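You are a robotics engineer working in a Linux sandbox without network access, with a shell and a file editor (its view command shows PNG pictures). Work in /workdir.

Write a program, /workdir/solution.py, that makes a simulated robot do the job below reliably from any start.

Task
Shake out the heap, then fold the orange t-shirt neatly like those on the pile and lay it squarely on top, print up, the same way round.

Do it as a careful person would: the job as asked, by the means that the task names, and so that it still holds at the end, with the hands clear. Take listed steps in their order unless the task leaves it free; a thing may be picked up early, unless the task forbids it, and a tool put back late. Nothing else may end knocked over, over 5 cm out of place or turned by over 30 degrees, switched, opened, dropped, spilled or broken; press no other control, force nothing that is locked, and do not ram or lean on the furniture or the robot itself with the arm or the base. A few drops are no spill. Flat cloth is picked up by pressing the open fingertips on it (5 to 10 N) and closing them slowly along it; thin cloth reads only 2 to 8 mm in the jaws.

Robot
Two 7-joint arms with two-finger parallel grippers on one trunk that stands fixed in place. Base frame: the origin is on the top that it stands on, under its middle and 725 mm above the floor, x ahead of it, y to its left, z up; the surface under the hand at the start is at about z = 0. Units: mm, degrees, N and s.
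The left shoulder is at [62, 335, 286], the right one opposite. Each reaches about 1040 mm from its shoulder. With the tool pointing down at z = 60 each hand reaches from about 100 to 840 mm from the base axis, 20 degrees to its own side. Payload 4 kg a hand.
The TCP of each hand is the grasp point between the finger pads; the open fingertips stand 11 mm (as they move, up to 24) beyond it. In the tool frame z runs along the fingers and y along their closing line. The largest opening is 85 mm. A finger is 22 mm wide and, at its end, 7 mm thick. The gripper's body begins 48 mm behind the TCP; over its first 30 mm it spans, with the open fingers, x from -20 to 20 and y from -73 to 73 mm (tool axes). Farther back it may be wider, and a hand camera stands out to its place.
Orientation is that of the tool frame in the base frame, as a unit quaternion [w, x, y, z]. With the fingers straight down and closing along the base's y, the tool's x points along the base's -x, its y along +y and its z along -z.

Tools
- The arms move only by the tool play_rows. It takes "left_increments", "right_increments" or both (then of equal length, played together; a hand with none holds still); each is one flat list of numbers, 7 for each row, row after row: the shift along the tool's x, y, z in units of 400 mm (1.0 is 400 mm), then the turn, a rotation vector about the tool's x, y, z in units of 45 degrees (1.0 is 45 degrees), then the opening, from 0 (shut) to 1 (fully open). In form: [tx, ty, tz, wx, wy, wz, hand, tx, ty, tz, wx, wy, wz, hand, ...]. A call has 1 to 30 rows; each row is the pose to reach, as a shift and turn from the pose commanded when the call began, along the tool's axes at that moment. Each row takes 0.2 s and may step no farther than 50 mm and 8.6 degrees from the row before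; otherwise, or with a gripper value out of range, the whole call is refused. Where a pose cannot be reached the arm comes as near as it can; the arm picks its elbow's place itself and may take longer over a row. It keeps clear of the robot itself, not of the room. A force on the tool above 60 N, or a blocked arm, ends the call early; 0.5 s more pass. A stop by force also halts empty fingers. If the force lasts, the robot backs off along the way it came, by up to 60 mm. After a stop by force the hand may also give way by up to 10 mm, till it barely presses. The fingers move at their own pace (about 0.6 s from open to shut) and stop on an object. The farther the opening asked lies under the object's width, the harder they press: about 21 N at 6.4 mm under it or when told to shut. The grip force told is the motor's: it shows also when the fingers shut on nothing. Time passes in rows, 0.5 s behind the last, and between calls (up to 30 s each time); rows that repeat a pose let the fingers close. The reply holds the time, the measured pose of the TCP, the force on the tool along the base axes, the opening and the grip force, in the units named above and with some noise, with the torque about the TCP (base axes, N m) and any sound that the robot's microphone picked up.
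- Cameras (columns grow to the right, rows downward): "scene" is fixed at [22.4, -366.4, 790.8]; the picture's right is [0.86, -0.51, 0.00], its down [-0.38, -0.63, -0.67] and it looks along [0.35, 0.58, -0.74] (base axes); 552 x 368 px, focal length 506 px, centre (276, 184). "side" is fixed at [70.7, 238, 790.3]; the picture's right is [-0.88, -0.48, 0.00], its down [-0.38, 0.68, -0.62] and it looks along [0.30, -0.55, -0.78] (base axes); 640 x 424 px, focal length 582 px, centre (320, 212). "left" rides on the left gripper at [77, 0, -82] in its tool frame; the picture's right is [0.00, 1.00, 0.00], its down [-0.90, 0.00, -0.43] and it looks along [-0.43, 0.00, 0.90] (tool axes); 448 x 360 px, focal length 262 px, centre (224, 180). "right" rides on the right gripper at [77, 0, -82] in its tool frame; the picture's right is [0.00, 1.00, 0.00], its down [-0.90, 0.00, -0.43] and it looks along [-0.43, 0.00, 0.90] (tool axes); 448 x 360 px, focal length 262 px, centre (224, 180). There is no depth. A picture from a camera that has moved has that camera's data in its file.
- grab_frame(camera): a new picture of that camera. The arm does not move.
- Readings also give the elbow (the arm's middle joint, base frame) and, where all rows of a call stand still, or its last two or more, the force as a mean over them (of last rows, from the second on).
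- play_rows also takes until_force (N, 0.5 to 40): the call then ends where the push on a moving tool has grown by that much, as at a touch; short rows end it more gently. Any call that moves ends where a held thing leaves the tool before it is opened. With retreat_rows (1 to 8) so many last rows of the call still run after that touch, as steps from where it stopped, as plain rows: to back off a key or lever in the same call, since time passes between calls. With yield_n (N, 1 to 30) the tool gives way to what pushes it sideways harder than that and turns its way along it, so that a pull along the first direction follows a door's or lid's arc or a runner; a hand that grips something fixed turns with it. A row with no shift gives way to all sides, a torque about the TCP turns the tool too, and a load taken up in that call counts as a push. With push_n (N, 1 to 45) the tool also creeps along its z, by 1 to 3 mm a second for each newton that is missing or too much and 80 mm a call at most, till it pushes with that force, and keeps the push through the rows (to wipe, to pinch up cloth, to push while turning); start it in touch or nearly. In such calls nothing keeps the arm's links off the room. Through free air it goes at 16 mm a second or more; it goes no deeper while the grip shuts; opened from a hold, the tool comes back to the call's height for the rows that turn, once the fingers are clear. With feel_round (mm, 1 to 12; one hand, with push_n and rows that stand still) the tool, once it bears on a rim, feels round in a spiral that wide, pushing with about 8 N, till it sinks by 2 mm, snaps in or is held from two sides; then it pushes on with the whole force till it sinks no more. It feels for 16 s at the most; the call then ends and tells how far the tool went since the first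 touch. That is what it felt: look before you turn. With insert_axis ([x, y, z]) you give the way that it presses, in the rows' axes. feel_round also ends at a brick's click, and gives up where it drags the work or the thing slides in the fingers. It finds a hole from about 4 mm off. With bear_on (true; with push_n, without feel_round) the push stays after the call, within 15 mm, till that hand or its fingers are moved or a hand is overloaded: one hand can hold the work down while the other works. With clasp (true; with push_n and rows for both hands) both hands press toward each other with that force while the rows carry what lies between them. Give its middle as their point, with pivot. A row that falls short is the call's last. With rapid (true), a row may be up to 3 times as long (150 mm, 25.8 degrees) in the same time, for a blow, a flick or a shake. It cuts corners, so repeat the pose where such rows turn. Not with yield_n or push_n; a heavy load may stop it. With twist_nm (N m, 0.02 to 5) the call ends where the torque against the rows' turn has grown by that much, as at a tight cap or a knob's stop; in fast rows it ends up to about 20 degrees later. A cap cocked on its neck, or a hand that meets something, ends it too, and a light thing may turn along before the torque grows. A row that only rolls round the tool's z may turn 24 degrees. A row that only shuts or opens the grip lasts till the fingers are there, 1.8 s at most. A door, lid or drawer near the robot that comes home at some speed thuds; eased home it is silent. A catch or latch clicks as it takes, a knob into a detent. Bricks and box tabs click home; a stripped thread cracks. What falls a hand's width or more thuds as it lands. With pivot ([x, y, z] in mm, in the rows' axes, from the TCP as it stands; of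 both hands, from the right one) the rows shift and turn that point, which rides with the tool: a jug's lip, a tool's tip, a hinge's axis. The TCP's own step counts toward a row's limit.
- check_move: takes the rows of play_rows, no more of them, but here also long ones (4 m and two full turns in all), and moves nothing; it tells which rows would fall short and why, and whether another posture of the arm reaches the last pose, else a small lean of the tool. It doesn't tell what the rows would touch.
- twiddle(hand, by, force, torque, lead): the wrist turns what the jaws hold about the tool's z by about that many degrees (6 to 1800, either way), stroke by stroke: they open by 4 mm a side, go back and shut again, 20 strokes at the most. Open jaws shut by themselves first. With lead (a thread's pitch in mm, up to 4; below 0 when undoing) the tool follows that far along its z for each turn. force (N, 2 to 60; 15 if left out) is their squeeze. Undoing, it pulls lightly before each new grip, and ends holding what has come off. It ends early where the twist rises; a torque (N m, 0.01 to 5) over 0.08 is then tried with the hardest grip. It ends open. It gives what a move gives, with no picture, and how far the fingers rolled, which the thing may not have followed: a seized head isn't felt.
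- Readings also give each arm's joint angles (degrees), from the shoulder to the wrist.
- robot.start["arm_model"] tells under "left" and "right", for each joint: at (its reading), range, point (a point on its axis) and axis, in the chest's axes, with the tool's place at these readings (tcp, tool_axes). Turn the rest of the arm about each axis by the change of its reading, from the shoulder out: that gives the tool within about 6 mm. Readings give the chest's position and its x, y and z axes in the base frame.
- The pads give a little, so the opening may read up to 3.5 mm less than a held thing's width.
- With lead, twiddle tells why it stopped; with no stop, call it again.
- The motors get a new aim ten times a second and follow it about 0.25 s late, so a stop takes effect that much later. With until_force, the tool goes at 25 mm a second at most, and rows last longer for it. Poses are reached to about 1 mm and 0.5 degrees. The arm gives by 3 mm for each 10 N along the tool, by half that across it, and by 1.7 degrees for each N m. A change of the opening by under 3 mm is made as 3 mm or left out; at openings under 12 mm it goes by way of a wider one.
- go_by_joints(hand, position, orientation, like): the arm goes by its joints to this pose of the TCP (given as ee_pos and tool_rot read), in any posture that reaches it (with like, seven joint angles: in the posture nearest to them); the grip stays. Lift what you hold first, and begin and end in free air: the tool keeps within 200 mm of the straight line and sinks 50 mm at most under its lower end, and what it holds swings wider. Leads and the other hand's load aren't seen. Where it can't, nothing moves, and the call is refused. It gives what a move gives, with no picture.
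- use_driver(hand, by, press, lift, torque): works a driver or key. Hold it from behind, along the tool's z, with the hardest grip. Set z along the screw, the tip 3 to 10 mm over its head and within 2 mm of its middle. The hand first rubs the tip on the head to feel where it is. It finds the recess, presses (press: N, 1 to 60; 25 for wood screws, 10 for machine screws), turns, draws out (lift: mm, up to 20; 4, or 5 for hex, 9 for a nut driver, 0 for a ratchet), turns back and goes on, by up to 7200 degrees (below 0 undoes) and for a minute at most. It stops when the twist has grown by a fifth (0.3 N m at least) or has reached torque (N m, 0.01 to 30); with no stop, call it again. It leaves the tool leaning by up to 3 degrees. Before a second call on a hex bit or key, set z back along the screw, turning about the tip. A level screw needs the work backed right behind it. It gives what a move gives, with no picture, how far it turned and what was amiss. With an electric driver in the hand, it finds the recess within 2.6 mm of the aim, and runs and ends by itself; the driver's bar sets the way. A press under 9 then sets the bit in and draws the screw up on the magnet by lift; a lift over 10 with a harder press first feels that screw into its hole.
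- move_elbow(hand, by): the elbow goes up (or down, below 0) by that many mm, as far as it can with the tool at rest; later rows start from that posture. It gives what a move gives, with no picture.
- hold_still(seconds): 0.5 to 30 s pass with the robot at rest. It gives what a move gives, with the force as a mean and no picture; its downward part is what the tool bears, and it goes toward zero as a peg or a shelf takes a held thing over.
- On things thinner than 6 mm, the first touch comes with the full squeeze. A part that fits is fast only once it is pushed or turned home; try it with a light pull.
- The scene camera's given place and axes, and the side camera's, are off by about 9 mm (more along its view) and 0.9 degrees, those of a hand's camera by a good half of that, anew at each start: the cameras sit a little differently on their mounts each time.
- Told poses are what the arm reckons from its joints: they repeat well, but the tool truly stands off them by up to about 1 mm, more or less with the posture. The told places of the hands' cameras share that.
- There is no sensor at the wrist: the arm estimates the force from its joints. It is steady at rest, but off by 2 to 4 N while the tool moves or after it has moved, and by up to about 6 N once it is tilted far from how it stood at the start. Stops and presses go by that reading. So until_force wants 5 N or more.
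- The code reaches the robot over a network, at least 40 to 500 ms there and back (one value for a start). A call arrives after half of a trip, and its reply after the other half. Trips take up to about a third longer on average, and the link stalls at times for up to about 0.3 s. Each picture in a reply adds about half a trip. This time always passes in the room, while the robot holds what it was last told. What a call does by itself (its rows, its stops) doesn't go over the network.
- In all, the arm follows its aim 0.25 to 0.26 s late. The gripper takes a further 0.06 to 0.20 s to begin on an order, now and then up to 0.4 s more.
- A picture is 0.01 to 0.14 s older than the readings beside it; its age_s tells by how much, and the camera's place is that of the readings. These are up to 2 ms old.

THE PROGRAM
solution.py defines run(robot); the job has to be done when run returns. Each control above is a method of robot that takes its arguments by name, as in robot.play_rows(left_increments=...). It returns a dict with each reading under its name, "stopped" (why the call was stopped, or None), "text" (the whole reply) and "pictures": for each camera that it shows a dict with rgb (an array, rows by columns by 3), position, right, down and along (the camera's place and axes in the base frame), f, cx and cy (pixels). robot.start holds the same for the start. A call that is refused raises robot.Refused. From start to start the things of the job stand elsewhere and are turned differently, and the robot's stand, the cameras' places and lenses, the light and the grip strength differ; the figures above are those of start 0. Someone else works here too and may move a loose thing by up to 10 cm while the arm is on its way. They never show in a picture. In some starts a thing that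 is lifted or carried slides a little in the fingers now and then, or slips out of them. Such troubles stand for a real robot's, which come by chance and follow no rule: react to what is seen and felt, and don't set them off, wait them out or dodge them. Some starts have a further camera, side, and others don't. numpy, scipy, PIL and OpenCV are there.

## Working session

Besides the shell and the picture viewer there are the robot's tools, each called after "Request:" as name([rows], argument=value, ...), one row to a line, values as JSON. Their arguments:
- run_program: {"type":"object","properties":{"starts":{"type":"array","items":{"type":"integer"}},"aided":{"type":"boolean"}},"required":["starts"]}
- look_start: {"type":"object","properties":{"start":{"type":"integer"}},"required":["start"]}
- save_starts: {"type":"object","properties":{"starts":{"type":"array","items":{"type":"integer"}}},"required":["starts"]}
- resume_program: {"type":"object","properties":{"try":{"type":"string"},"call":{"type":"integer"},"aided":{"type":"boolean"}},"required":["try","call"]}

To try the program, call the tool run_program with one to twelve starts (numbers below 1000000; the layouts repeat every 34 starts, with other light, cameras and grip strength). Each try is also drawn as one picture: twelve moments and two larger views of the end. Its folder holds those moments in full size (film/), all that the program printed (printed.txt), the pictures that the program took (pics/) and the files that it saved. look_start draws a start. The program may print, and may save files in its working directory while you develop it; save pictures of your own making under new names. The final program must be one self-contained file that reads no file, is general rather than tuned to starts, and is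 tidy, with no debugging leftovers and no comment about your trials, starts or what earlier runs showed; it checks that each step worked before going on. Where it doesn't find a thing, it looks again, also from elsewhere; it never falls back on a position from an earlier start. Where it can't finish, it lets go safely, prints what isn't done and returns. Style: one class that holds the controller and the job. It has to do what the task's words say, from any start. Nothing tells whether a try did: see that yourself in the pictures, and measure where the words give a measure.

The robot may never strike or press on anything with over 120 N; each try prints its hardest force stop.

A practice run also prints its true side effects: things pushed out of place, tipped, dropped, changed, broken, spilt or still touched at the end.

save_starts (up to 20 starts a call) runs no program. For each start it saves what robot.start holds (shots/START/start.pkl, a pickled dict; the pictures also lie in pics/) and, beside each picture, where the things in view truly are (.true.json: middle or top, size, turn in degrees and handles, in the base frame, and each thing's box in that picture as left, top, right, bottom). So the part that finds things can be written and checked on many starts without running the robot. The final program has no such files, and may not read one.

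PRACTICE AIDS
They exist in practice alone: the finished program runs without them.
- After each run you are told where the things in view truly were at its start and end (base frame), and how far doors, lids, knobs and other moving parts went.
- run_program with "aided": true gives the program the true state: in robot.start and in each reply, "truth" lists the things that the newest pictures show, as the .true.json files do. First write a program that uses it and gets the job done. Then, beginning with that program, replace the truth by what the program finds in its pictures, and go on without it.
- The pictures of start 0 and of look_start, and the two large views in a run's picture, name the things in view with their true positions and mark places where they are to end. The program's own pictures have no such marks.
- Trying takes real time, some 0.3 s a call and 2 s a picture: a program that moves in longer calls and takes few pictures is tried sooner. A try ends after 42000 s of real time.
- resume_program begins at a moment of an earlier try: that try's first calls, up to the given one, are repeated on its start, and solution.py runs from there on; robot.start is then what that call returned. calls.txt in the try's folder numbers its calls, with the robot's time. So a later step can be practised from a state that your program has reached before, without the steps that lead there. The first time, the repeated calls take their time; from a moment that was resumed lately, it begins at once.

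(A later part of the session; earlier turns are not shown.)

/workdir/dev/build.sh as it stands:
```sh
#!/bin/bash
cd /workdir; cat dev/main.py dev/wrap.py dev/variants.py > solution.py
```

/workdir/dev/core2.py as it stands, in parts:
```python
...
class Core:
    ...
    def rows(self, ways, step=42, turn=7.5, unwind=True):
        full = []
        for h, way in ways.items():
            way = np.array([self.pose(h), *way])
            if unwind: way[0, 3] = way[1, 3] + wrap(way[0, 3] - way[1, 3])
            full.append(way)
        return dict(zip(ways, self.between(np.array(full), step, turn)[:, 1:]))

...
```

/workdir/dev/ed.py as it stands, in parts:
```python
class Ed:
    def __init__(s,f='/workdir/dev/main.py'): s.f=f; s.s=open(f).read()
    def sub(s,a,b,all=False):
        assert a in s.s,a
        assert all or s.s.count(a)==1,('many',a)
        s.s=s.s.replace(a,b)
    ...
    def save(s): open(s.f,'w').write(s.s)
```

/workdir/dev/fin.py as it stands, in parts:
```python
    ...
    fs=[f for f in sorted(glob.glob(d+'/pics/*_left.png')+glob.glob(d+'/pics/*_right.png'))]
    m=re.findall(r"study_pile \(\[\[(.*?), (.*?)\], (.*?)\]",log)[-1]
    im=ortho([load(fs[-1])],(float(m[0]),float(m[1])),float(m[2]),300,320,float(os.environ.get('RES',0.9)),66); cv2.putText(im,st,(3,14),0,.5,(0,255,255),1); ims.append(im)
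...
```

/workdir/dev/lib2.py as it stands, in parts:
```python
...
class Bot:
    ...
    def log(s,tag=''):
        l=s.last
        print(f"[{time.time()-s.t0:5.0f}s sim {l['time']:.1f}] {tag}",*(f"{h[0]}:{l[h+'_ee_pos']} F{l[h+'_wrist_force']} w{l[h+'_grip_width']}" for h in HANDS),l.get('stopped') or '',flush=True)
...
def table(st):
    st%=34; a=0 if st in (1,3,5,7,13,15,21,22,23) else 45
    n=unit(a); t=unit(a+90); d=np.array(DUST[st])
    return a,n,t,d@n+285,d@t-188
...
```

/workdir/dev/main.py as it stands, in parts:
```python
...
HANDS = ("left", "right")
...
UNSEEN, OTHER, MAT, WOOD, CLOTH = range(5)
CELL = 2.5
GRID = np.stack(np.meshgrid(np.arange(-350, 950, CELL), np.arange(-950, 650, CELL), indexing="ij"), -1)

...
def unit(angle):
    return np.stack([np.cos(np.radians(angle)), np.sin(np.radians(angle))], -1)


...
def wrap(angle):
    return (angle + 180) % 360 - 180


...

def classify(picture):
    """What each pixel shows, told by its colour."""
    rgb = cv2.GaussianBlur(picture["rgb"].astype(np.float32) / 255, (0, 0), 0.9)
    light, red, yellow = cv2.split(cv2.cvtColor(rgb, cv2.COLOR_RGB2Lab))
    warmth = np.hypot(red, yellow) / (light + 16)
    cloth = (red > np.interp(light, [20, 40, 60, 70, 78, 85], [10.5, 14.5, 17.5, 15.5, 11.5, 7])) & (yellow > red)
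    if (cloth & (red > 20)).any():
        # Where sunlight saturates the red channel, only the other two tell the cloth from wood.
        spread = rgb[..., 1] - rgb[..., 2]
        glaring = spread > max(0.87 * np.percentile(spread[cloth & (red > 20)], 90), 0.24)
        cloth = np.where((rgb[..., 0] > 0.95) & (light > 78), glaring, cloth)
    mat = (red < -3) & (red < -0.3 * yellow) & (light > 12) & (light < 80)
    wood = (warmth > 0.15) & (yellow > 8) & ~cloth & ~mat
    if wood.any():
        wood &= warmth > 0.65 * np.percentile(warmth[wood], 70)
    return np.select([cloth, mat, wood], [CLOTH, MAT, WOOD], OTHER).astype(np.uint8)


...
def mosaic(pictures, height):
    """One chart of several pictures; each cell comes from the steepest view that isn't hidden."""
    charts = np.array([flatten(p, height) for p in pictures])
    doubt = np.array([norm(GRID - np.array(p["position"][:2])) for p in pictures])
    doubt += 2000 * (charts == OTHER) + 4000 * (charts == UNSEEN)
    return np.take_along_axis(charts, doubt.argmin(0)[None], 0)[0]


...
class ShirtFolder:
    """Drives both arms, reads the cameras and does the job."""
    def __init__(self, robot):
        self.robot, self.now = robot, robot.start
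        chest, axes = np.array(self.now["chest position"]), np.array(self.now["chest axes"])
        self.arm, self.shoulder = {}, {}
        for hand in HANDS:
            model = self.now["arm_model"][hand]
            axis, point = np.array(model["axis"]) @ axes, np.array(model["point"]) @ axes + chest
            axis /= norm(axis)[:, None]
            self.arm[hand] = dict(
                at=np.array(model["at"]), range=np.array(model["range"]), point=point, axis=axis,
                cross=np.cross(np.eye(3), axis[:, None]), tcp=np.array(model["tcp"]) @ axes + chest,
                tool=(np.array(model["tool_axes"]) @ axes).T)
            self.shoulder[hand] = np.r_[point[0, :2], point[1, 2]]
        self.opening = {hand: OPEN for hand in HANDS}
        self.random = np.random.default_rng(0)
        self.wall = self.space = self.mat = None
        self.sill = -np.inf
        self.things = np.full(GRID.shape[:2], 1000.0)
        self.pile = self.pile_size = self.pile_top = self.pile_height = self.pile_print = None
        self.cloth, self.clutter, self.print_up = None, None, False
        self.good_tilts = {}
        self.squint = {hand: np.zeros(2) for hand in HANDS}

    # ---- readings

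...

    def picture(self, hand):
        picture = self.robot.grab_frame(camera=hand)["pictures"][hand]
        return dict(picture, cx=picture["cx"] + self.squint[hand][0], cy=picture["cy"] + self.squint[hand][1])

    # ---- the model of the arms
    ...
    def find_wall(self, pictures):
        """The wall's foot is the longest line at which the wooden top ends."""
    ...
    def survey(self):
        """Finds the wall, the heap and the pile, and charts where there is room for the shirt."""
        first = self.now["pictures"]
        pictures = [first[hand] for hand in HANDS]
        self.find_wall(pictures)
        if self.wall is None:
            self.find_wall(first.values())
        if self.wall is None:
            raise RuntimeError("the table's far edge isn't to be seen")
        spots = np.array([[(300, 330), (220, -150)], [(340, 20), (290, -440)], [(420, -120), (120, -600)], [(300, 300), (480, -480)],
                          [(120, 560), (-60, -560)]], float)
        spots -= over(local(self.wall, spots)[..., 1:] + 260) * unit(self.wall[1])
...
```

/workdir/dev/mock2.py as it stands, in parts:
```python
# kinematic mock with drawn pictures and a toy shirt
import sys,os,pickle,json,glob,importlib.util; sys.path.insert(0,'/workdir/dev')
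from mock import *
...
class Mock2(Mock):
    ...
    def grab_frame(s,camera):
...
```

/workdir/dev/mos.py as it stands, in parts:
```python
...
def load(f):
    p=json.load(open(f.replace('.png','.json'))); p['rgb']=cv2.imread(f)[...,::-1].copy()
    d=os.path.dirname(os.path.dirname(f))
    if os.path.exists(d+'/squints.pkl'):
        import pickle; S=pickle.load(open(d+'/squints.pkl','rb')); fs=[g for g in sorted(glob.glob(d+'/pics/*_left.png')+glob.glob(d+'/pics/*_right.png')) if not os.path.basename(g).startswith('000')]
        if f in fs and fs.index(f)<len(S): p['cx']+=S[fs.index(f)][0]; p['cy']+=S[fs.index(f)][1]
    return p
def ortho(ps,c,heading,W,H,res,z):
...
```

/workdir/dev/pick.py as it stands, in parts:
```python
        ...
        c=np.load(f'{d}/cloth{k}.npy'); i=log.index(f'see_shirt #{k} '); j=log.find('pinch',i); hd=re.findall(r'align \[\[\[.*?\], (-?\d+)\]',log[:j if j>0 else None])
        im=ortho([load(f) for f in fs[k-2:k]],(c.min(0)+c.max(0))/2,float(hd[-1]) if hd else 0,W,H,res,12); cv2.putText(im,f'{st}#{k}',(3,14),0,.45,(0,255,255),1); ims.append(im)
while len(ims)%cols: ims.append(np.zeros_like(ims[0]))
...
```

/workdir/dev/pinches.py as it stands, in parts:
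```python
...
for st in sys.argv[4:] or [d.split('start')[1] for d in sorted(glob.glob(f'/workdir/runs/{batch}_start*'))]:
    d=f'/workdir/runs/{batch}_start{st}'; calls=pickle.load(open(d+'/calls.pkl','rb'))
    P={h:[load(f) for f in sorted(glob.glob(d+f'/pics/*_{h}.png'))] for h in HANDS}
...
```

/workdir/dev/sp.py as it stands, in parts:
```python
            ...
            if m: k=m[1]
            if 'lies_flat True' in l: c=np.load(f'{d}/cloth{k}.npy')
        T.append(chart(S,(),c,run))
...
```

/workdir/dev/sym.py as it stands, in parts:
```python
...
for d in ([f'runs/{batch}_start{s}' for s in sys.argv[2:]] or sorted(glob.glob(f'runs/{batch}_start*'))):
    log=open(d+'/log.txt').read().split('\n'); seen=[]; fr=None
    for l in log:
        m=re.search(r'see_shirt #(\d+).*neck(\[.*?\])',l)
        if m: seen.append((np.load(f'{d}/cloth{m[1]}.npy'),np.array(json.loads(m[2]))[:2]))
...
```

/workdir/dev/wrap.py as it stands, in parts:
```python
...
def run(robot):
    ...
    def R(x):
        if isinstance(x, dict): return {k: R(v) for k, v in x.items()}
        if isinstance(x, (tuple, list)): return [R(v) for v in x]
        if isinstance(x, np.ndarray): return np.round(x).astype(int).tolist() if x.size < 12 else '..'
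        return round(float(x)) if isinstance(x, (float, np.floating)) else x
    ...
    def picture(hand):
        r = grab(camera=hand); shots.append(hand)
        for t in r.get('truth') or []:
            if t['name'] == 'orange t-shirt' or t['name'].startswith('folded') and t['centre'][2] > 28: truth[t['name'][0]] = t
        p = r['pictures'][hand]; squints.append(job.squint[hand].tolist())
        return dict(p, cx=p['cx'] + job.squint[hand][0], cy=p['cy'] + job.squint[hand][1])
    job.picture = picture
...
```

View /tmp/f.jpg

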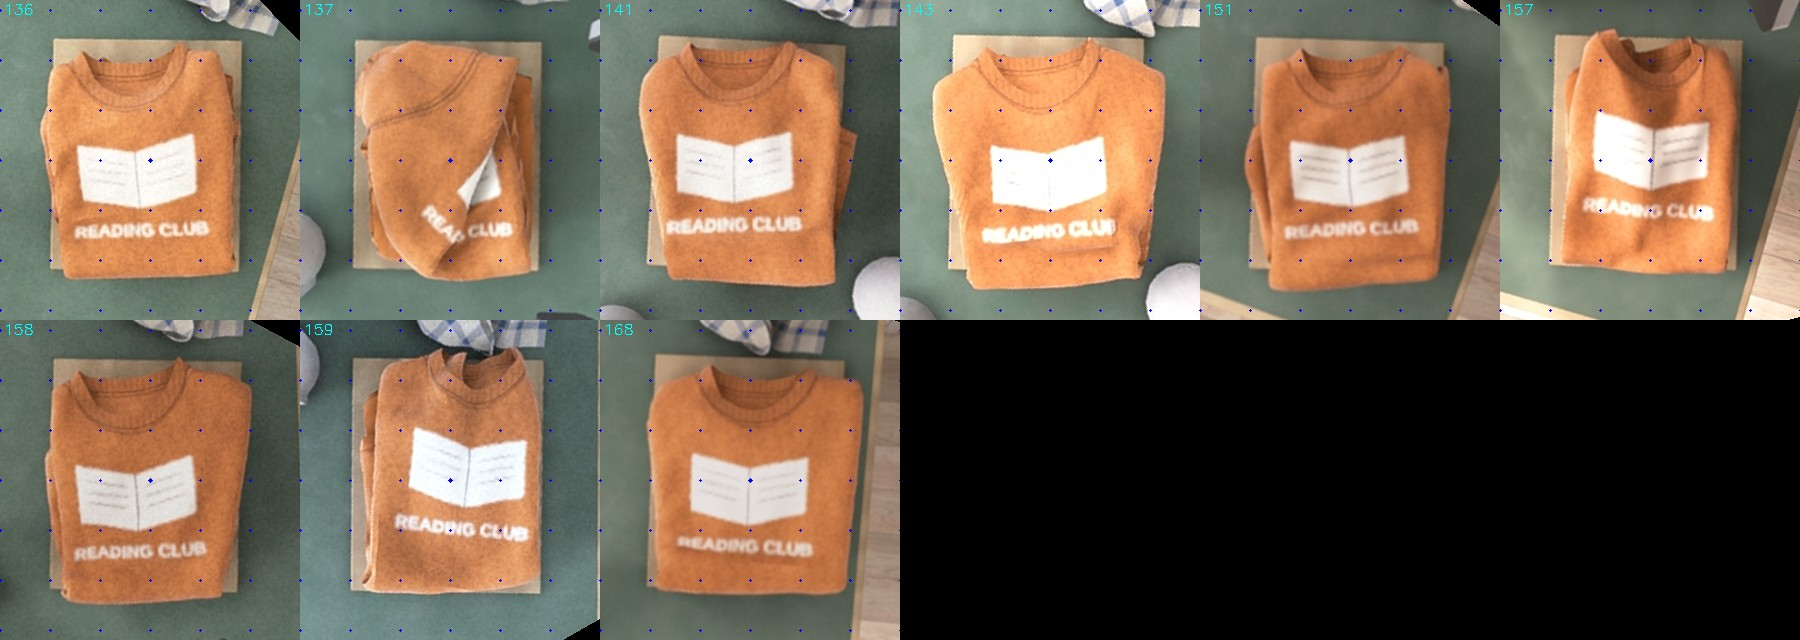

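```bash
cd /workdir; cat > dev/stages.py <<'E'
# stages.py out batch starts... : one row per start, a tile for every look at the shirt (turned to the shirt's last frame)
import sys,re,glob,os,json,cv2,numpy as np
sys.path.insert(0,'/workdir/dev')
from mos import load,ortho
out,batch=sys.argv[1:3]; rows=[]; RES=float(os.environ.get('RES',2.6)); SKIP=int(os.environ.get('SKIP',1)); W=int(os.environ.get('W',500))
for st in sys.argv[3:]:
    d=f'/workdir/runs/{batch}_start{st}'; text=open(d+'/log.txt').read(); log=text.split('\n')
    fs=[f for f in sorted(glob.glob(d+'/pics/*_left.png')+glob.glob(d+'/pics/*_right.png')) if not os.path.basename(f).startswith('000')]
    ims=[]; hd=0; A=r'align \[\[\[.*?\], (.*?)\]'
    for i,l in enumerate(log):
        m=re.search(r'see_shirt #(\d+)',l)
        if m:
            k=int(m[1]); c=np.load(f'{d}/cloth{k}.npy'); a=re.search(A,' '.join(log[i+1:i+4]))
            if a: hd=float(a[1])
            im=ortho([load(f) for f in fs[k-2:k]],(c.min(0)+c.max(0))/2,hd,W,500,RES,8); cv2.putText(im,f'{st}#{k}',(3,14),0,.45,(0,255,255),1); ims.append(im)
    ims=ims[SKIP:]
    m=re.findall(r"study_pile \(\[\[(.*?), (.*?)\], (.*?)\]",text)
    if len(m)>1: ims.append(ortho([load(fs[-1])],(float(m[-1][0]),float(m[-1][1])),float(m[-1][2]),W,500,RES,60))
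    rows.append(ims)
n=min(max(map(len,rows)),int(os.environ.get('N',9))); z=np.zeros_like(rows[0][0]); R=[]
for r in rows:
    for i in range(0,len(r),n): R.append(np.hstack((r[i:i+n]+[z]*n)[:n]))
cv2.imwrite(out,np.vstack(R)[...,::-1],[cv2.IMWRITE_JPEG_QUALITY,90])
E
RES=1.7 SKIP=-4 N=5 python3 dev/stages.py /tmp/s.jpg 016 143 168 141 158 136
```

```text
(no output)
```

View /tmp/s.jpg

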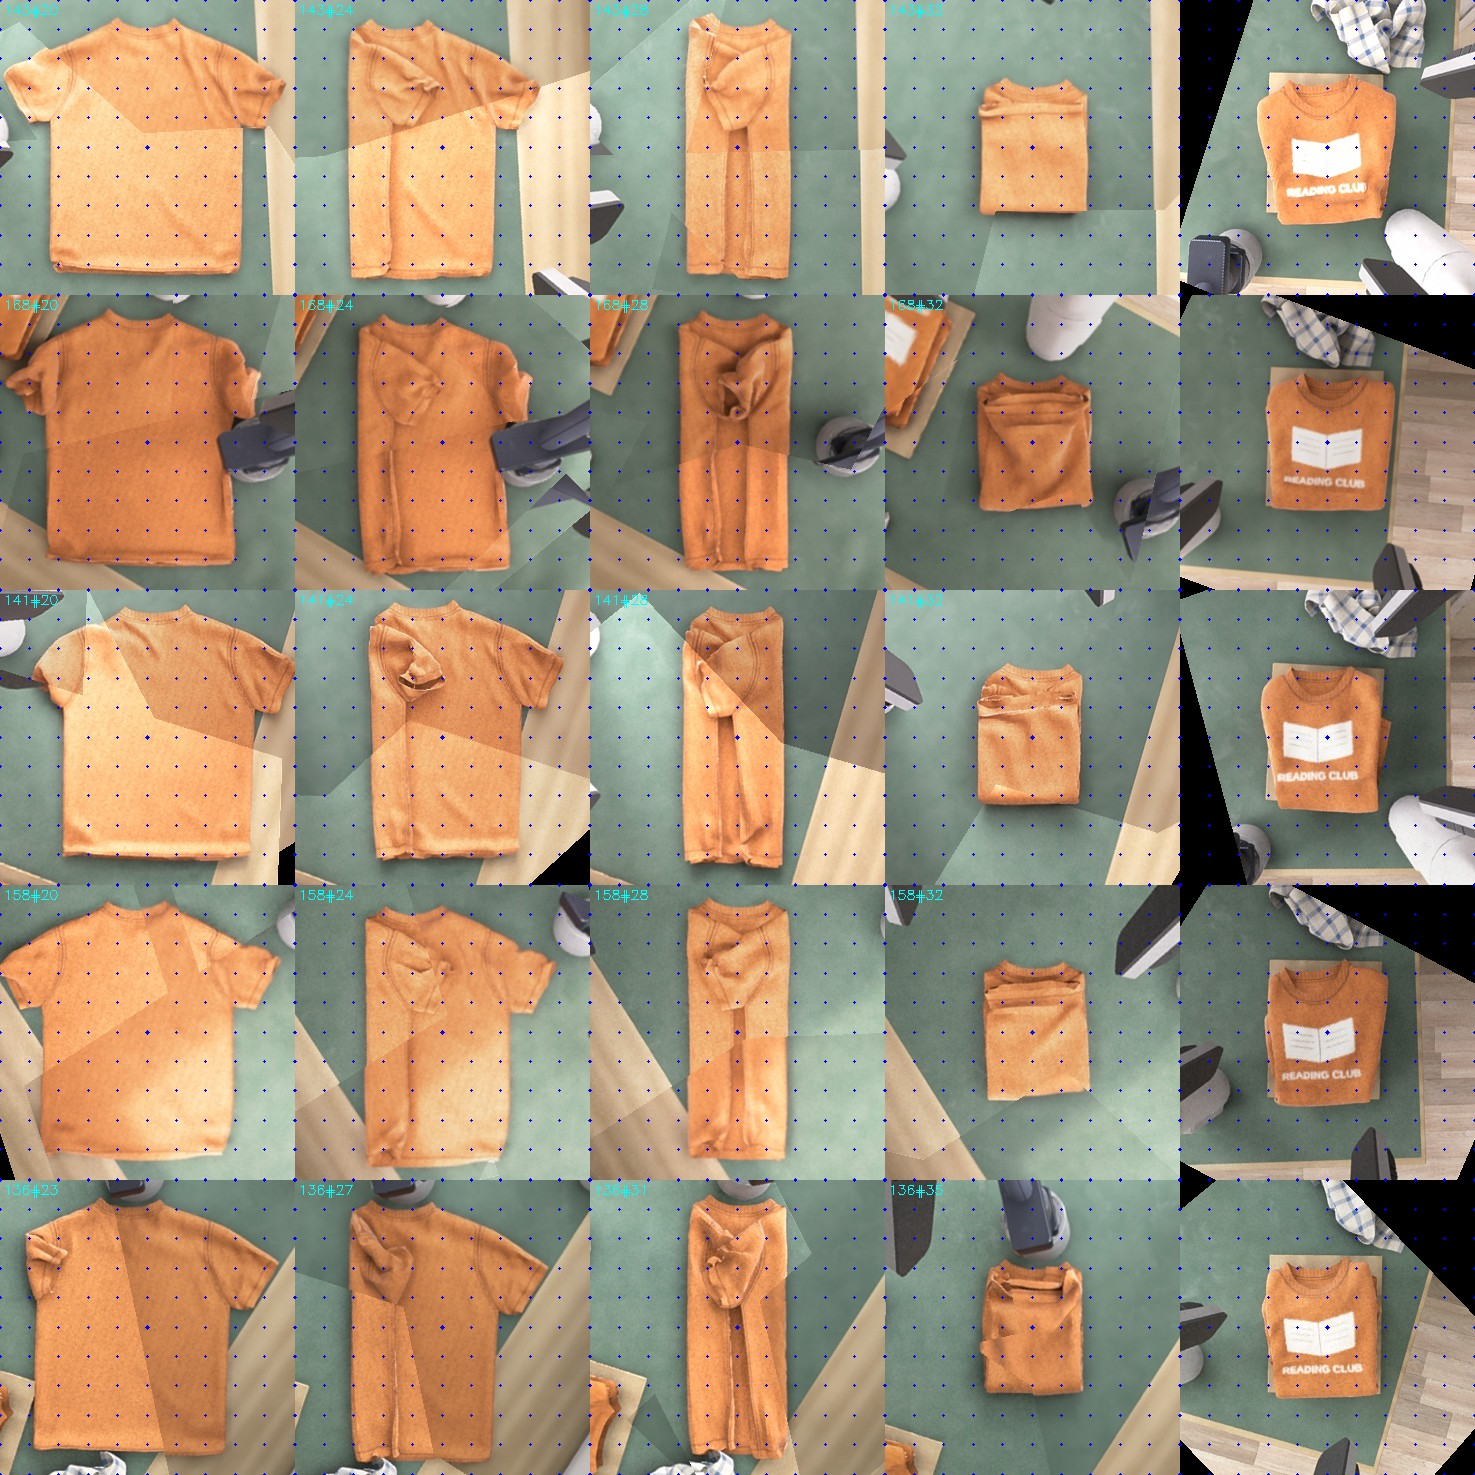

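```bash
cd /workdir; cat > /tmp/c.py <<'E'
import sys,glob; sys.path.insert(0,'/workdir/dev')
import main as M, numpy as np, cv2
from mos import load
COL=np.array([(0,0,0),(200,200,200),(60,140,60),(150,120,60),(255,120,0)],'u1')
fs=[f for f in sorted(glob.glob(f'/workdir/runs/016_start161/pics/*_left.png')+glob.glob(f'/workdir/runs/016_start161/pics/*_right.png'))]
print([f[-13:] for f in fs])
P=[load(f) for f in fs[2:]]
top=np.hstack([cv2.resize(p['rgb'],(280,225)) for p in P[:6]]); bot=np.hstack([cv2.resize(COL[M.classify(p)],(280,225)) for p in P[:6]])
ch=[COL[M.mosaic(P[:n],25)][::-1,::-1] for n in (4,len(P))]
c=np.hstack(ch); c=np.pad(c,((0,0),(0,top.shape[1]-c.shape[1]),(0,0)))
cv2.imwrite('/tmp/a.png',np.vstack([top,bot,c])[...,::-1])
E
python3 /tmp/c.py; cat runs/016_start138/calls.txt | tail -12 | cut -c1-160; tail -8 runs/016_start138/log.txt | cut -c1-150
```

```text
['/000_left.png', '000_right.png', '/004_left.png', '005_right.png', '/012_left.png', '013_right.png', '/016_left.png', '017_right.png', '/022_left.png', '023_right.png', '/028_left.png', '029_right.png']
44 131.9 s play_rows
45 136.0 s play_rows
46 141.8 s play_rows
47 144.7 s play_rows
48 149.3 s play_rows
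49 152.4 s play_rows
50 155.1 s play_rows
51 156.6 s go_by_joints
52 158.5 s go_by_joints
53 158.7 s grab_frame
54 164.5 s play_rows
55 164.7 s grab_frame
[ 543 123.5] swing ('right', True, 0)
[ 886 131.9] pinch (True, 'want', 0, [(6.3, 29), (4.5, 28)], {'l': ([227, -1], 'l9p0', 21), 'r': ([472, 7], 'l-6p0', 5)}, 31)
[1461 141.8] play ["stopped in row 10 (right hand): the force on the tool changed by as much as was asked; the commanded pose now lies on the row's li
[1593 144.7] shake ([6.0, 3.9], 'span', 415)
[1951 156.6] swing ('left', True, 1)
[1956 158.5] swing ('right', True, 3)
[1977 164.5] calibrate ('left', [-2.3, 5.4])
[1978 164.5] end  None
```

View /tmp/a.png

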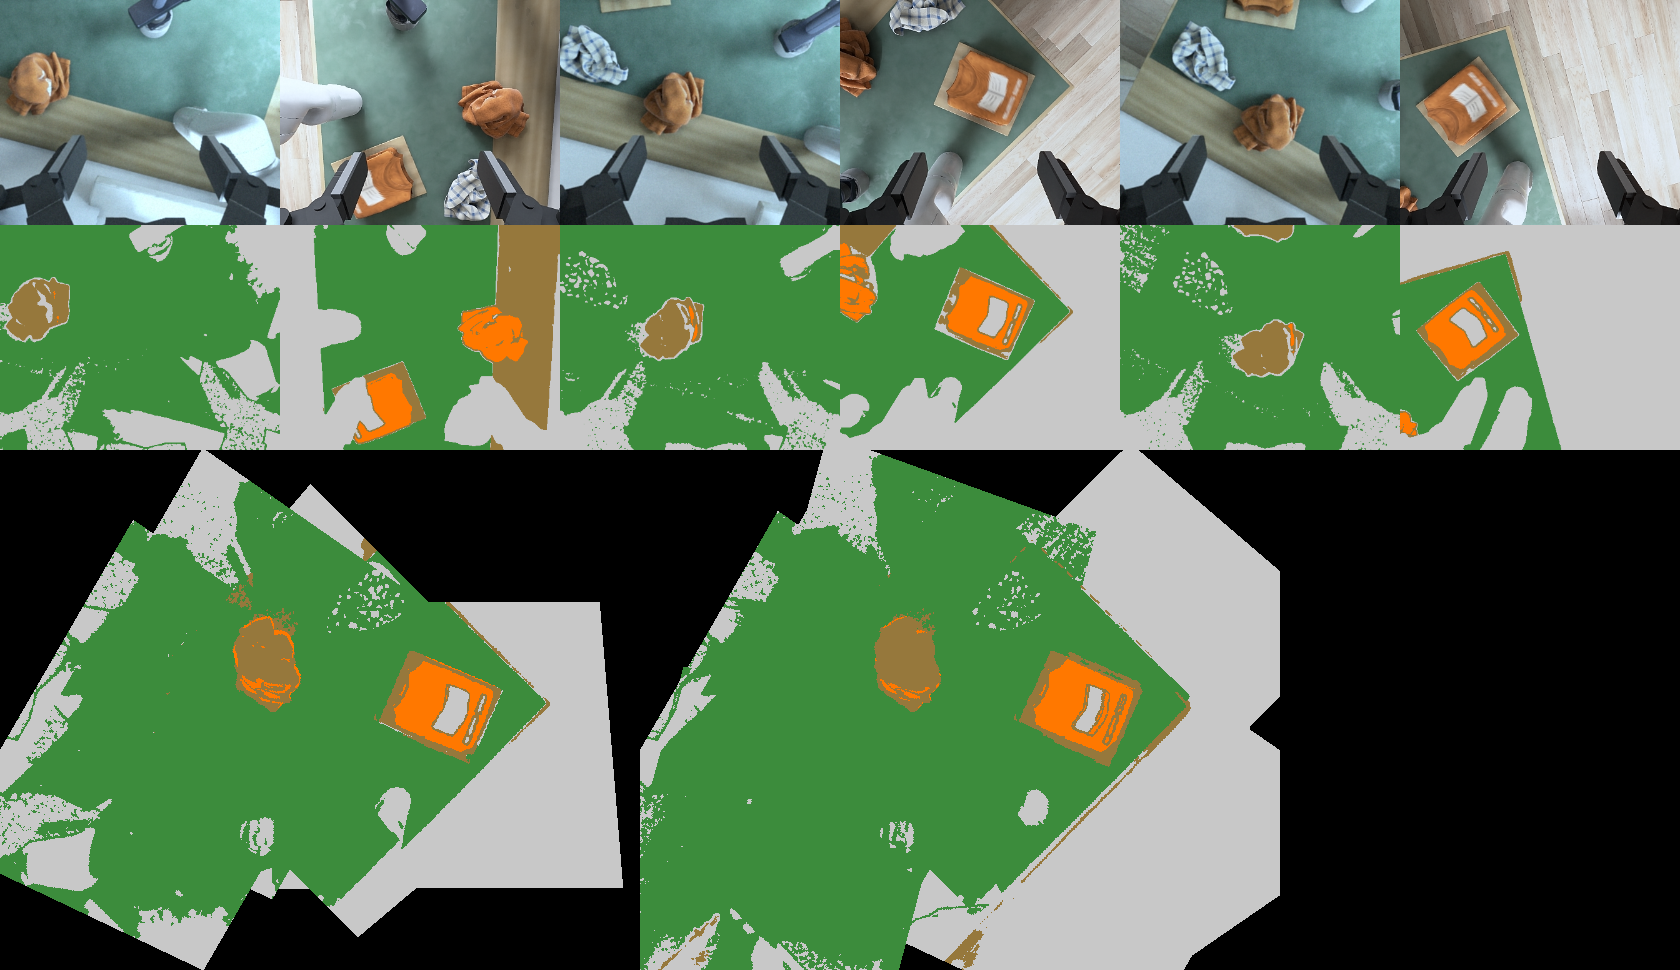

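Request:
save_starts(starts=[1000,1001,1002,1003,1004,1005,1006,1007,1008,1009,1010,1011,1012,1013,1014,1015,1016,1017,1018,1019])

```text
shots/1000: start.pkl, pics/000_scene.true.json, pics/000_right.true.json, pics/000_left.true.json, pics/000_side.true.json
shots/1001: start.pkl, pics/000_scene.true.json, pics/000_right.true.json, pics/000_left.true.json, pics/000_side.true.json
shots/1002: start.pkl, pics/000_scene.true.json, pics/000_right.true.json, pics/000_left.true.json, pics/000_side.true.json
shots/1003: start.pkl, pics/000_scene.true.json, pics/000_right.true.json, pics/000_left.true.json, pics/000_side.true.json
shots/1004: start.pkl, pics/000_scene.true.json, pics/000_right.true.json, pics/000_left.true.json, pics/000_side.true.json
shots/1005: start.pkl, pics/000_scene.true.json, pics/000_right.true.json, pics/000_left.true.json, pics/000_side.true.json
shots/1006: start.pkl, pics/000_scene.true.json, pics/000_right.true.json, pics/000_left.true.json, pics/000_side.true.json
shots/1007: start.pkl, pics/000_scene.true.json, pics/000_right.true.json, pics/000_left.true.json, pics/000_side.true.json
shots/1008: start.pkl, pics/000_scene.true.json, pics/000_right.true.json, pics/000_left.true.json, pics/000_side.true.json
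shots/1009: start.pkl, pics/000_scene.true.json, pics/000_right.true.json, pics/000_left.true.json, pics/000_side.true.json
shots/1010: start.pkl, pics/000_scene.true.json, pics/000_right.true.json, pics/000_left.true.json, pics/000_side.true.json
shots/1011: start.pkl, pics/000_scene.true.json, pics/000_right.true.json, pics/000_left.true.json, pics/000_side.true.json
shots/1012: start.pkl, pics/000_scene.true.json, pics/000_right.true.json, pics/000_left.true.json, pics/000_side.true.json
shots/1013: start.pkl, pics/000_scene.true.json, pics/000_right.true.json, pics/000_left.true.json, pics/000_side.true.json
shots/1014: start.pkl, pics/000_scene.true.json, pics/000_right.true.json, pics/000_left.true.json, pics/000_side.true.json
shots/1015: start.pkl, pics/000_scene.true.json, pics/000_right.true.json, pics/000_left.true.json, pics/000_side.true.json
shots/1016: start.pkl, pics/000_scene.true.json, pics/000_right.true.json, pics/000_left.true.json, pics/000_side.true.json
shots/1017: start.pkl, pics/000_scene.true.json, pics/000_right.true.json, pics/000_left.true.json, pics/000_side.true.json
shots/1018: start.pkl, pics/000_scene.true.json, pics/000_right.true.json, pics/000_left.true.json, pics/000_side.true.json
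shots/1019: start.pkl, pics/000_scene.true.json, pics/000_right.true.json, pics/000_left.true.json, pics/000_side.true.json
```

Request:
save_starts(starts=[1020,1021,1022,1023,1024,1025,1026,1027,1028,1029,1030,1031,1032,1033,1034,1035,1036,1037,1038,161])

```text
shots/1020: start.pkl, pics/000_scene.true.json, pics/000_right.true.json, pics/000_left.true.json, pics/000_side.true.json
shots/1021: start.pkl, pics/000_scene.true.json, pics/000_right.true.json, pics/000_left.true.json, pics/000_side.true.json
shots/1022: start.pkl, pics/000_scene.true.json, pics/000_right.true.json, pics/000_left.true.json, pics/000_side.true.json
shots/1023: start.pkl, pics/000_scene.true.json, pics/000_right.true.json, pics/000_left.true.json, pics/000_side.true.json
shots/1024: start.pkl, pics/000_scene.true.json, pics/000_right.true.json, pics/000_left.true.json, pics/000_side.true.json
shots/1025: start.pkl, pics/000_scene.true.json, pics/000_right.true.json, pics/000_left.true.json, pics/000_side.true.json
shots/1026: start.pkl, pics/000_scene.true.json, pics/000_right.true.json, pics/000_left.true.json, pics/000_side.true.json
shots/1027: start.pkl, pics/000_scene.true.json, pics/000_right.true.json, pics/000_left.true.json, pics/000_side.true.json
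shots/1028: start.pkl, pics/000_scene.true.json, pics/000_right.true.json, pics/000_left.true.json, pics/000_side.true.json
shots/1029: start.pkl, pics/000_scene.true.json, pics/000_right.true.json, pics/000_left.true.json, pics/000_side.true.json
shots/1030: start.pkl, pics/000_scene.true.json, pics/000_right.true.json, pics/000_left.true.json, pics/000_side.true.json
shots/1031: start.pkl, pics/000_scene.true.json, pics/000_right.true.json, pics/000_left.true.json, pics/000_side.true.json
shots/1032: start.pkl, pics/000_scene.true.json, pics/000_right.true.json, pics/000_left.true.json, pics/000_side.true.json
shots/1033: start.pkl, pics/000_scene.true.json, pics/000_right.true.json, pics/000_left.true.json, pics/000_side.true.json
shots/1034: start.pkl, pics/000_scene.true.json, pics/000_right.true.json, pics/000_left.true.json, pics/000_side.true.json
shots/1035: start.pkl, pics/000_scene.true.json, pics/000_right.true.json, pics/000_left.true.json, pics/000_side.true.json
shots/1036: start.pkl, pics/000_scene.true.json, pics/000_right.true.json, pics/000_left.true.json, pics/000_side.true.json
shots/1037: start.pkl, pics/000_scene.true.json, pics/000_right.true.json, pics/000_left.true.json, pics/000_side.true.json
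shots/1038: start.pkl, pics/000_scene.true.json, pics/000_right.true.json, pics/000_left.true.json, pics/000_side.true.json
shots/161: start.pkl, pics/000_scene.true.json, pics/000_right.true.json, pics/000_left.true.json, pics/000_side.true.json
```

```bash
cd /workdir; ls shots | wc -l; cat > /tmp/c.py <<'E'
import sys,glob,cv2,numpy as np
S=[161]+list(range(1000,1039))
ims=[]
for s in S:
    for h in ('left','right'):
        im=cv2.resize(cv2.imread(glob.glob(f'/workdir/shots/{s}/pics/*_{h}.png')[0]),(168,135),interpolation=cv2.INTER_AREA); cv2.putText(im,f'{s}{h[0]}',(2,12),0,.4,(0,255,255),1); ims.append(im)
cv2.imwrite('/tmp/a.jpg',np.vstack([np.hstack(ims[i:i+10]) for i in range(0,80,10)]))
E
python3 /tmp/c.py
```

```text
74
```

View /tmp/a.jpg

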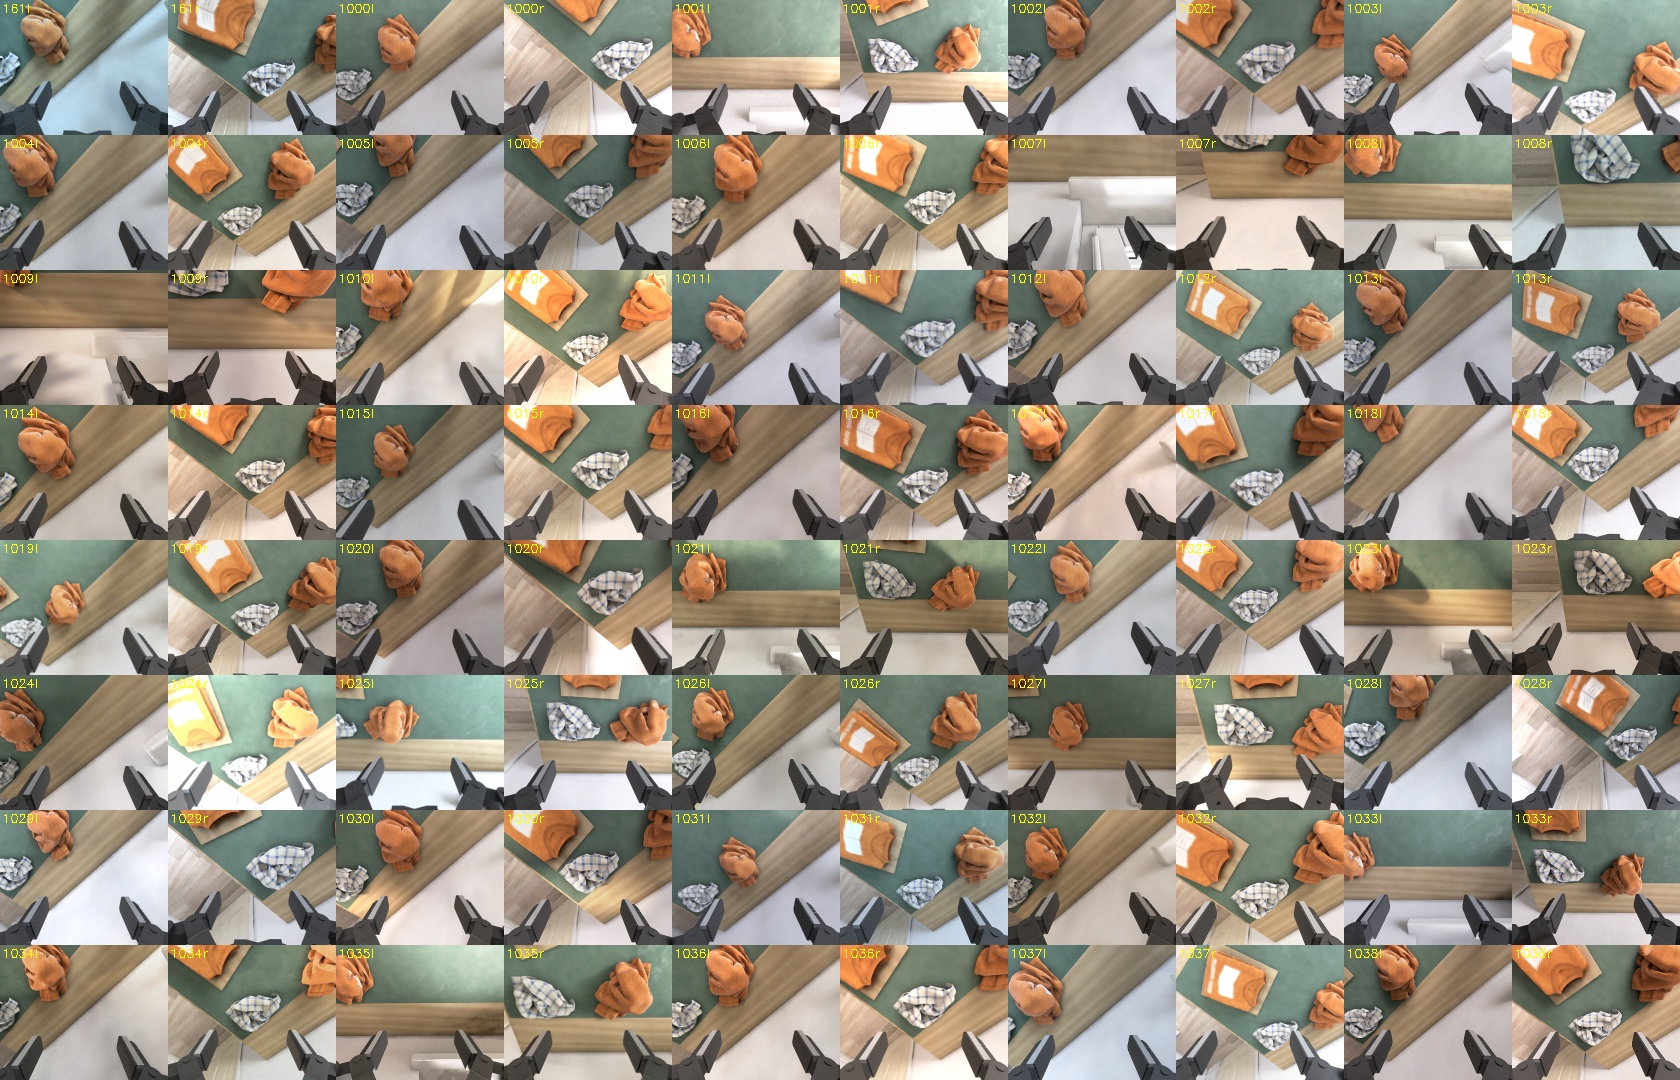

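```bash
cd /workdir; cat > /tmp/wb.py <<'E'
import sys,glob,pickle,cv2,numpy as np; sys.path.insert(0,'/workdir/dev')
import main as M
from lib2 import table
def pix(p,P):
    d=P-p['position']; w=d@p['along']; u=d@p['right']/w*p['f']+p['cx']; v=d@p['down']/w*p['f']+p['cy']
    ok=(w>0)&(u>1)&(u<446)&(v>1)&(v<358); return u[ok].astype(int),v[ok].astype(int)
rows=[]; mean=0
for s in [161]+list(range(34))+list(range(1000,1039)):
    st=pickle.load(open(f'/workdir/shots/{s}/start.pkl','rb')); a,n,t,wd,re=table(s)
    for h in M.HANDS:
        p=st['pictures'][h]; p={k:np.array(v) for k,v in p.items()}; im=cv2.GaussianBlur(p['rgb'].astype('f4'),(0,0),1.5)
        R=M.Rotation.from_quat(np.roll(st[h+'_tool_rot'],-1)); 
        F=np.array([(11,sg*y,z) for sg in (-1,1) for y in (47,49,51,53) for z in np.arange(-28,-8,1.)])
        u,v=pix(p,R.apply(F)+st[h+'_ee_pos']); f=im[v,u]
        g=lambda d0,d1,z:np.array([np.r_[n*(wd-d)+t*(re+w),z] for d in np.arange(d0,d1,6) for w in np.arange(30,1200,6)])
        def med(P,top=True):
            u,v=pix(p,P); k=v<230 if top else v>0; c=im[v[k],u[k]]; c=c[c.max(1)<245]
            return np.median(np.log(c[:,[0,2]]/c[:,1:2]),0) if len(c)>60 else [np.nan]*2
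        rows.append([s,*np.log(f.mean(0)[[0,2]]/f.mean(0)[1]),*med(g(230,700,0)),*med(g(30,170,0)),f.mean()])
        if len(rows)<9:
            o=p['rgb'].copy(); o[v,u]=(255,0,0); cv2.imwrite(f'/tmp/o{len(rows)}.png',o[...,::-1])
A=np.array(rows); np.save('/tmp/wb.npy',A); np.set_printoptions(precision=3,suppress=True,linewidth=150)
print('median',np.nanmedian(A[:,1:],0)); print('std',np.nanstd(A[:,1:],0)); print('min',np.nanmin(A[:,1:],0)); print('max',np.nanmax(A[:,1:],0)); print(A[:2])
D=A[:,3:7]-np.tile(A[:,1:3],2); print('rel finger',np.nanmedian(D,0),np.nanstd(D,0),np.nanmin(D,0),np.nanmax(D,0))
D=A[:,5:7]-A[:,3:5]; print('wood-mat',np.nanmedian(D,0),np.nanstd(D,0))
cv2.imwrite('/tmp/a.png',np.hstack([cv2.imread(f'/tmp/o{k}.png')[180:] for k in (1,2,3,4)]))
E
python3 /tmp/wb.py
```

```text
median [  0.046  -0.02   -0.08   -0.128   0.165  -0.252 121.389]
std [ 0.046  0.05   0.083  0.047  0.052  0.051 27.293]
min [-0.185 -0.165 -0.241 -0.242 -0.032 -0.455 70.614]
max [  0.18    0.096   0.169  -0.016   0.439  -0.157 206.334]
[[161.     -0.185   0.096  -0.241  -0.016  -0.032  -0.157  87.229]
 [161.      0.026  -0.022  -0.186  -0.059   0.109  -0.217 146.467]]
rel finger [-0.142 -0.111  0.124 -0.23 ] [0.075 0.034 0.04  0.039] [-0.239 -0.183  0.054 -0.476] [ 0.135  0.012  0.427 -0.123]
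wood-mat [ 0.271 -0.12 ] [0.083 0.028]
```

View /tmp/a.png

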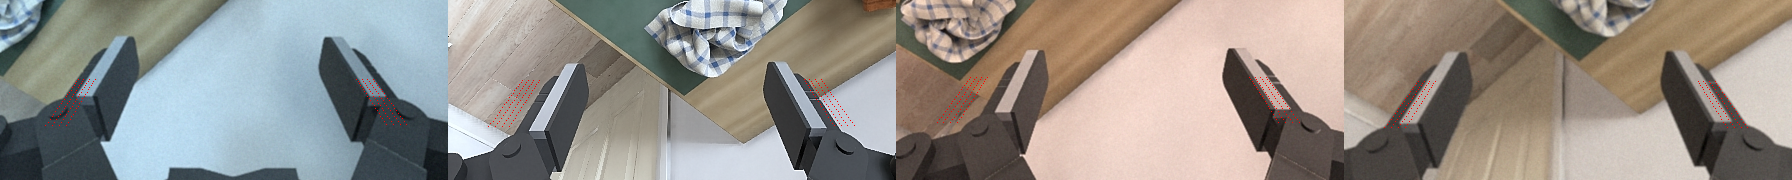

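```bash
cd /workdir; python3 - <<'E'
s=open('/tmp/wb.py').read()
s=s.replace("u,v=pix(p,R.apply(F)+st[h+'_ee_pos']); f=im[v,u]","low=im[290:].reshape(-1,3); l=low.sum(1); a0,a1=np.percentile(l,(8,28)); f=low[(l>=a0)&(l<=a1)]; u=v=0")
s=s.replace("med(g(230,700,0))","med(g(230,700,0),mat=True)").replace("def med(P,top=True):","def med(P,top=True,mat=False):").replace("c=c[c.max(1)<245]","c=c[c.max(1)<245]; c=c[c[:,1]>1.05*c[:,0]] if mat else c")
open('/tmp/wb.py','w').write(s)
E
python3 /tmp/wb.py; cat > /tmp/wb2.py <<'E'
import sys,glob,cv2,numpy as np
for s in (161,136,159,151):
  for h in ('left','right'):
    o=[]
    for f in sorted(glob.glob(f'/workdir/runs/016_start{s}/pics/*_{h}.png'))[:11]:
        im=cv2.GaussianBlur(cv2.imread(f)[...,::-1].astype('f4'),(0,0),1.5); low=im[290:].reshape(-1,3); l=low.sum(1); a0,a1=np.percentile(l,(8,28)); c=low[(l>=a0)&(l<=a1)].mean(0)
        o.append('%d/%d(%d)'%(*(100*np.log(c[[0,2]]/c[1])),c.mean()))
    print(s,h,' '.join(o))
E
python3 /tmp/wb2.py
```

```text
median [ 0.044 -0.016 -0.149 -0.125  0.165 -0.252 66.387]
std [ 0.049  0.049  0.041  0.045  0.052  0.051 13.074]
min [-0.197 -0.126 -0.353 -0.224 -0.032 -0.455 42.112]
max [  0.209   0.102  -0.055  -0.009   0.439  -0.157 136.243]
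[[161.     -0.197   0.102  -0.353  -0.009  -0.032  -0.157  57.481]
 [161.     -0.047   0.063  -0.228  -0.053   0.109  -0.217  74.586]]
rel finger [-0.187 -0.112  0.121 -0.237] [0.013 0.016 0.037 0.029] [-0.235 -0.171  0.074 -0.479] [-0.148 -0.049  0.429 -0.196]
wood-mat [ 0.307 -0.124] [0.036 0.027]
161 left -19/10(57) -18/9(54) -16/7(43) -16/6(39) -17/8(53) -23/13(81)
161 right -4/6(74) -7/-1(63) -1/3(37) 1/0(37) 1/0(39) 0/0(52)
136 left 0/1(68) 2/-1(50) 2/-1(58) 1/0(55) 24/-15(28) 0/1(56) 19/-11(38) 1/0(60) 0/0(76) 1/0(56) 15/-9(37)
136 right 1/0(75) -8/-10(90) 2/-1(61) 2/-1(57) 2/-1(59) 0/0(85) 0/0(59) 6/-6(33) 0/0(84) 2/-1(74) -3/-3(84)
159 left 0/9(52) 11/0(66) 0/9(64) 1/8(70) 0/9(58) 9/5(49) -2/12(63) 2/8(53) 0/9(55) -1/10(59) -1/9(53)
159 right -3/9(64) -6/7(65) -3/9(58) 0/6(74) -4/8(66) -4/6(67) -3/9(57) 1/3(38) -4/9(56) 0/5(49) -3/9(72)
151 left 7/0(49) 18/-7(52) 10/-2(44) 8/0(47) 11/-3(47) 9/-1(39) -3/-6(88) 9/-1(59) 21/-12(30) 4/3(76) 25/-18(28)
151 right 7/0(72) 6/2(76) 7/-1(64) 11/-6(52) 10/-6(55) 6/-1(60) 7/-1(56) -3/-6(88) 8/-1(75) 8/0(79) 10/-3(58)
```

```bash
cd /workdir; cat dev/ed.py; python3 - <<'E'
import sys; sys.path.insert(0,'dev')
from ed import Ed
e=Ed('dev/main.py')
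e.sub('''def classify(picture):''','''def white_balance(picture):
    """The gains that give the grey fingers, the darkest things at the picture's foot, their usual colour."""
    foot = cv2.GaussianBlur(picture["rgb"].astype(np.float32), (0, 0), 1.5)[-70:].reshape(-1, 3)
    low, high = np.percentile(foot.sum(1), (8, 28))
    fingers = foot[(foot.sum(1) >= low) & (foot.sum(1) <= high)].mean(0)
    return FINGER_GREY * fingers[1] / fingers


def classify(picture):''')
e.sub('''CELL = 2.5
''','''FINGER_GREY = np.array([1.045, 1.0, 0.985])
CELL = 2.5
''')
e.sub('''        self.squint = {hand: np.zeros(2) for hand in HANDS}
''','''        self.squint = {hand: np.zeros(2) for hand in HANDS}
        self.gains = {hand: white_balance(self.now["pictures"][hand]) for hand in HANDS}
''')
e.sub('''    def picture(self, hand):
        picture = self.robot.grab_frame(camera=hand)["pictures"][hand]
        return dict(picture, cx=picture["cx"] + self.squint[hand][0], cy=picture["cy"] + self.squint[hand][1])
''','''    def corrected(self, hand, picture):
        """The picture without its camera's colour cast and squint."""
        rgb = np.where(picture["rgb"] > 250, 255, np.minimum(picture["rgb"] * self.gains[hand] + 0.5, 255)).astype(np.uint8)
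        return dict(picture, rgb=rgb, cx=picture["cx"] + self.squint[hand][0], cy=picture["cy"] + self.squint[hand][1])

    def picture(self, hand):
        return self.corrected(hand, self.robot.grab_frame(camera=hand)["pictures"][hand])
''')
e.sub('''pictures = [first[hand] for hand in HANDS]''','''pictures = [self.corrected(hand, first[hand]) for hand in HANDS]''')
e.save()
w=Ed('dev/wrap.py')
w.sub("return dict(p, cx=p['cx'] + job.squint[hand][0], cy=p['cy'] + job.squint[hand][1])","return job.corrected(hand, p) if not mock else dict(p, cx=p['cx'] + job.squint[hand][0], cy=p['cy'] + job.squint[hand][1])")
w.save()
E
cat > /tmp/c.py <<'E'
import sys,glob,pickle,types; sys.path.insert(0,'/workdir/dev')
import main as M, numpy as np, cv2
from lib2 import table
COL=np.array([(0,0,0),(200,200,200),(60,140,60),(150,120,60),(255,120,0)],'u1')
ims=[]; W=[]
for s in [161]+list(range(34))+list(range(1000,1039)):
    j=M.ShirtFolder(types.SimpleNamespace(start=pickle.load(open(f'/workdir/shots/{s}/start.pkl','rb'))))
    P={h:j.corrected(h,j.now['pictures'][h]) for h in M.HANDS}; j.find_wall(P.values()); a,n,t,wd,re=table(s)
    e=None if j.wall is None else (round(float(j.wall[0]@M.unit(j.wall[1])-wd)),round(float(j.wall[1]-a),1))
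    if e is None or abs(e[0])>14 or abs(e[1])>2: W.append((s,e))
    for h in M.HANDS:
        if f'{s}{h[0]}' in '161l 1008r 1031r 1033l 1024r 1010r 1003r 1009l 1009r 1023l 1023r 1021r 1017l 1027r 1037r 1015l'.split():
            im=np.hstack([cv2.resize(x,(210,168),interpolation=cv2.INTER_AREA) for x in (P[h]['rgb'],COL[M.classify(P[h])])]); cv2.putText(im,f'{s}{h[0]}',(2,12),0,.4,(0,255,255),1); ims.append(im)
print(W)
cv2.imwrite('/tmp/a.jpg',np.vstack([np.hstack(ims[i:i+4]) for i in range(0,16,4)])[...,::-1])
E
python3 /tmp/c.py
```

```text
class Ed:
    def __init__(s,f='/workdir/dev/main.py'): s.f=f; s.s=open(f).read()
    def sub(s,a,b,all=False):
        assert a in s.s,a
        assert all or s.s.count(a)==1,('many',a)
        s.s=s.s.replace(a,b)
    def block(s,start,end,new):
        i=s.s.index(start); j=s.s.index(end,i); s.s=s.s[:i]+new+s.s[j:]
    def save(s): open(s.f,'w').write(s.s)
[(15, (-18, 1.1)), (1007, (-30, 1.6)), (1025, (-16, 0.1))]
```

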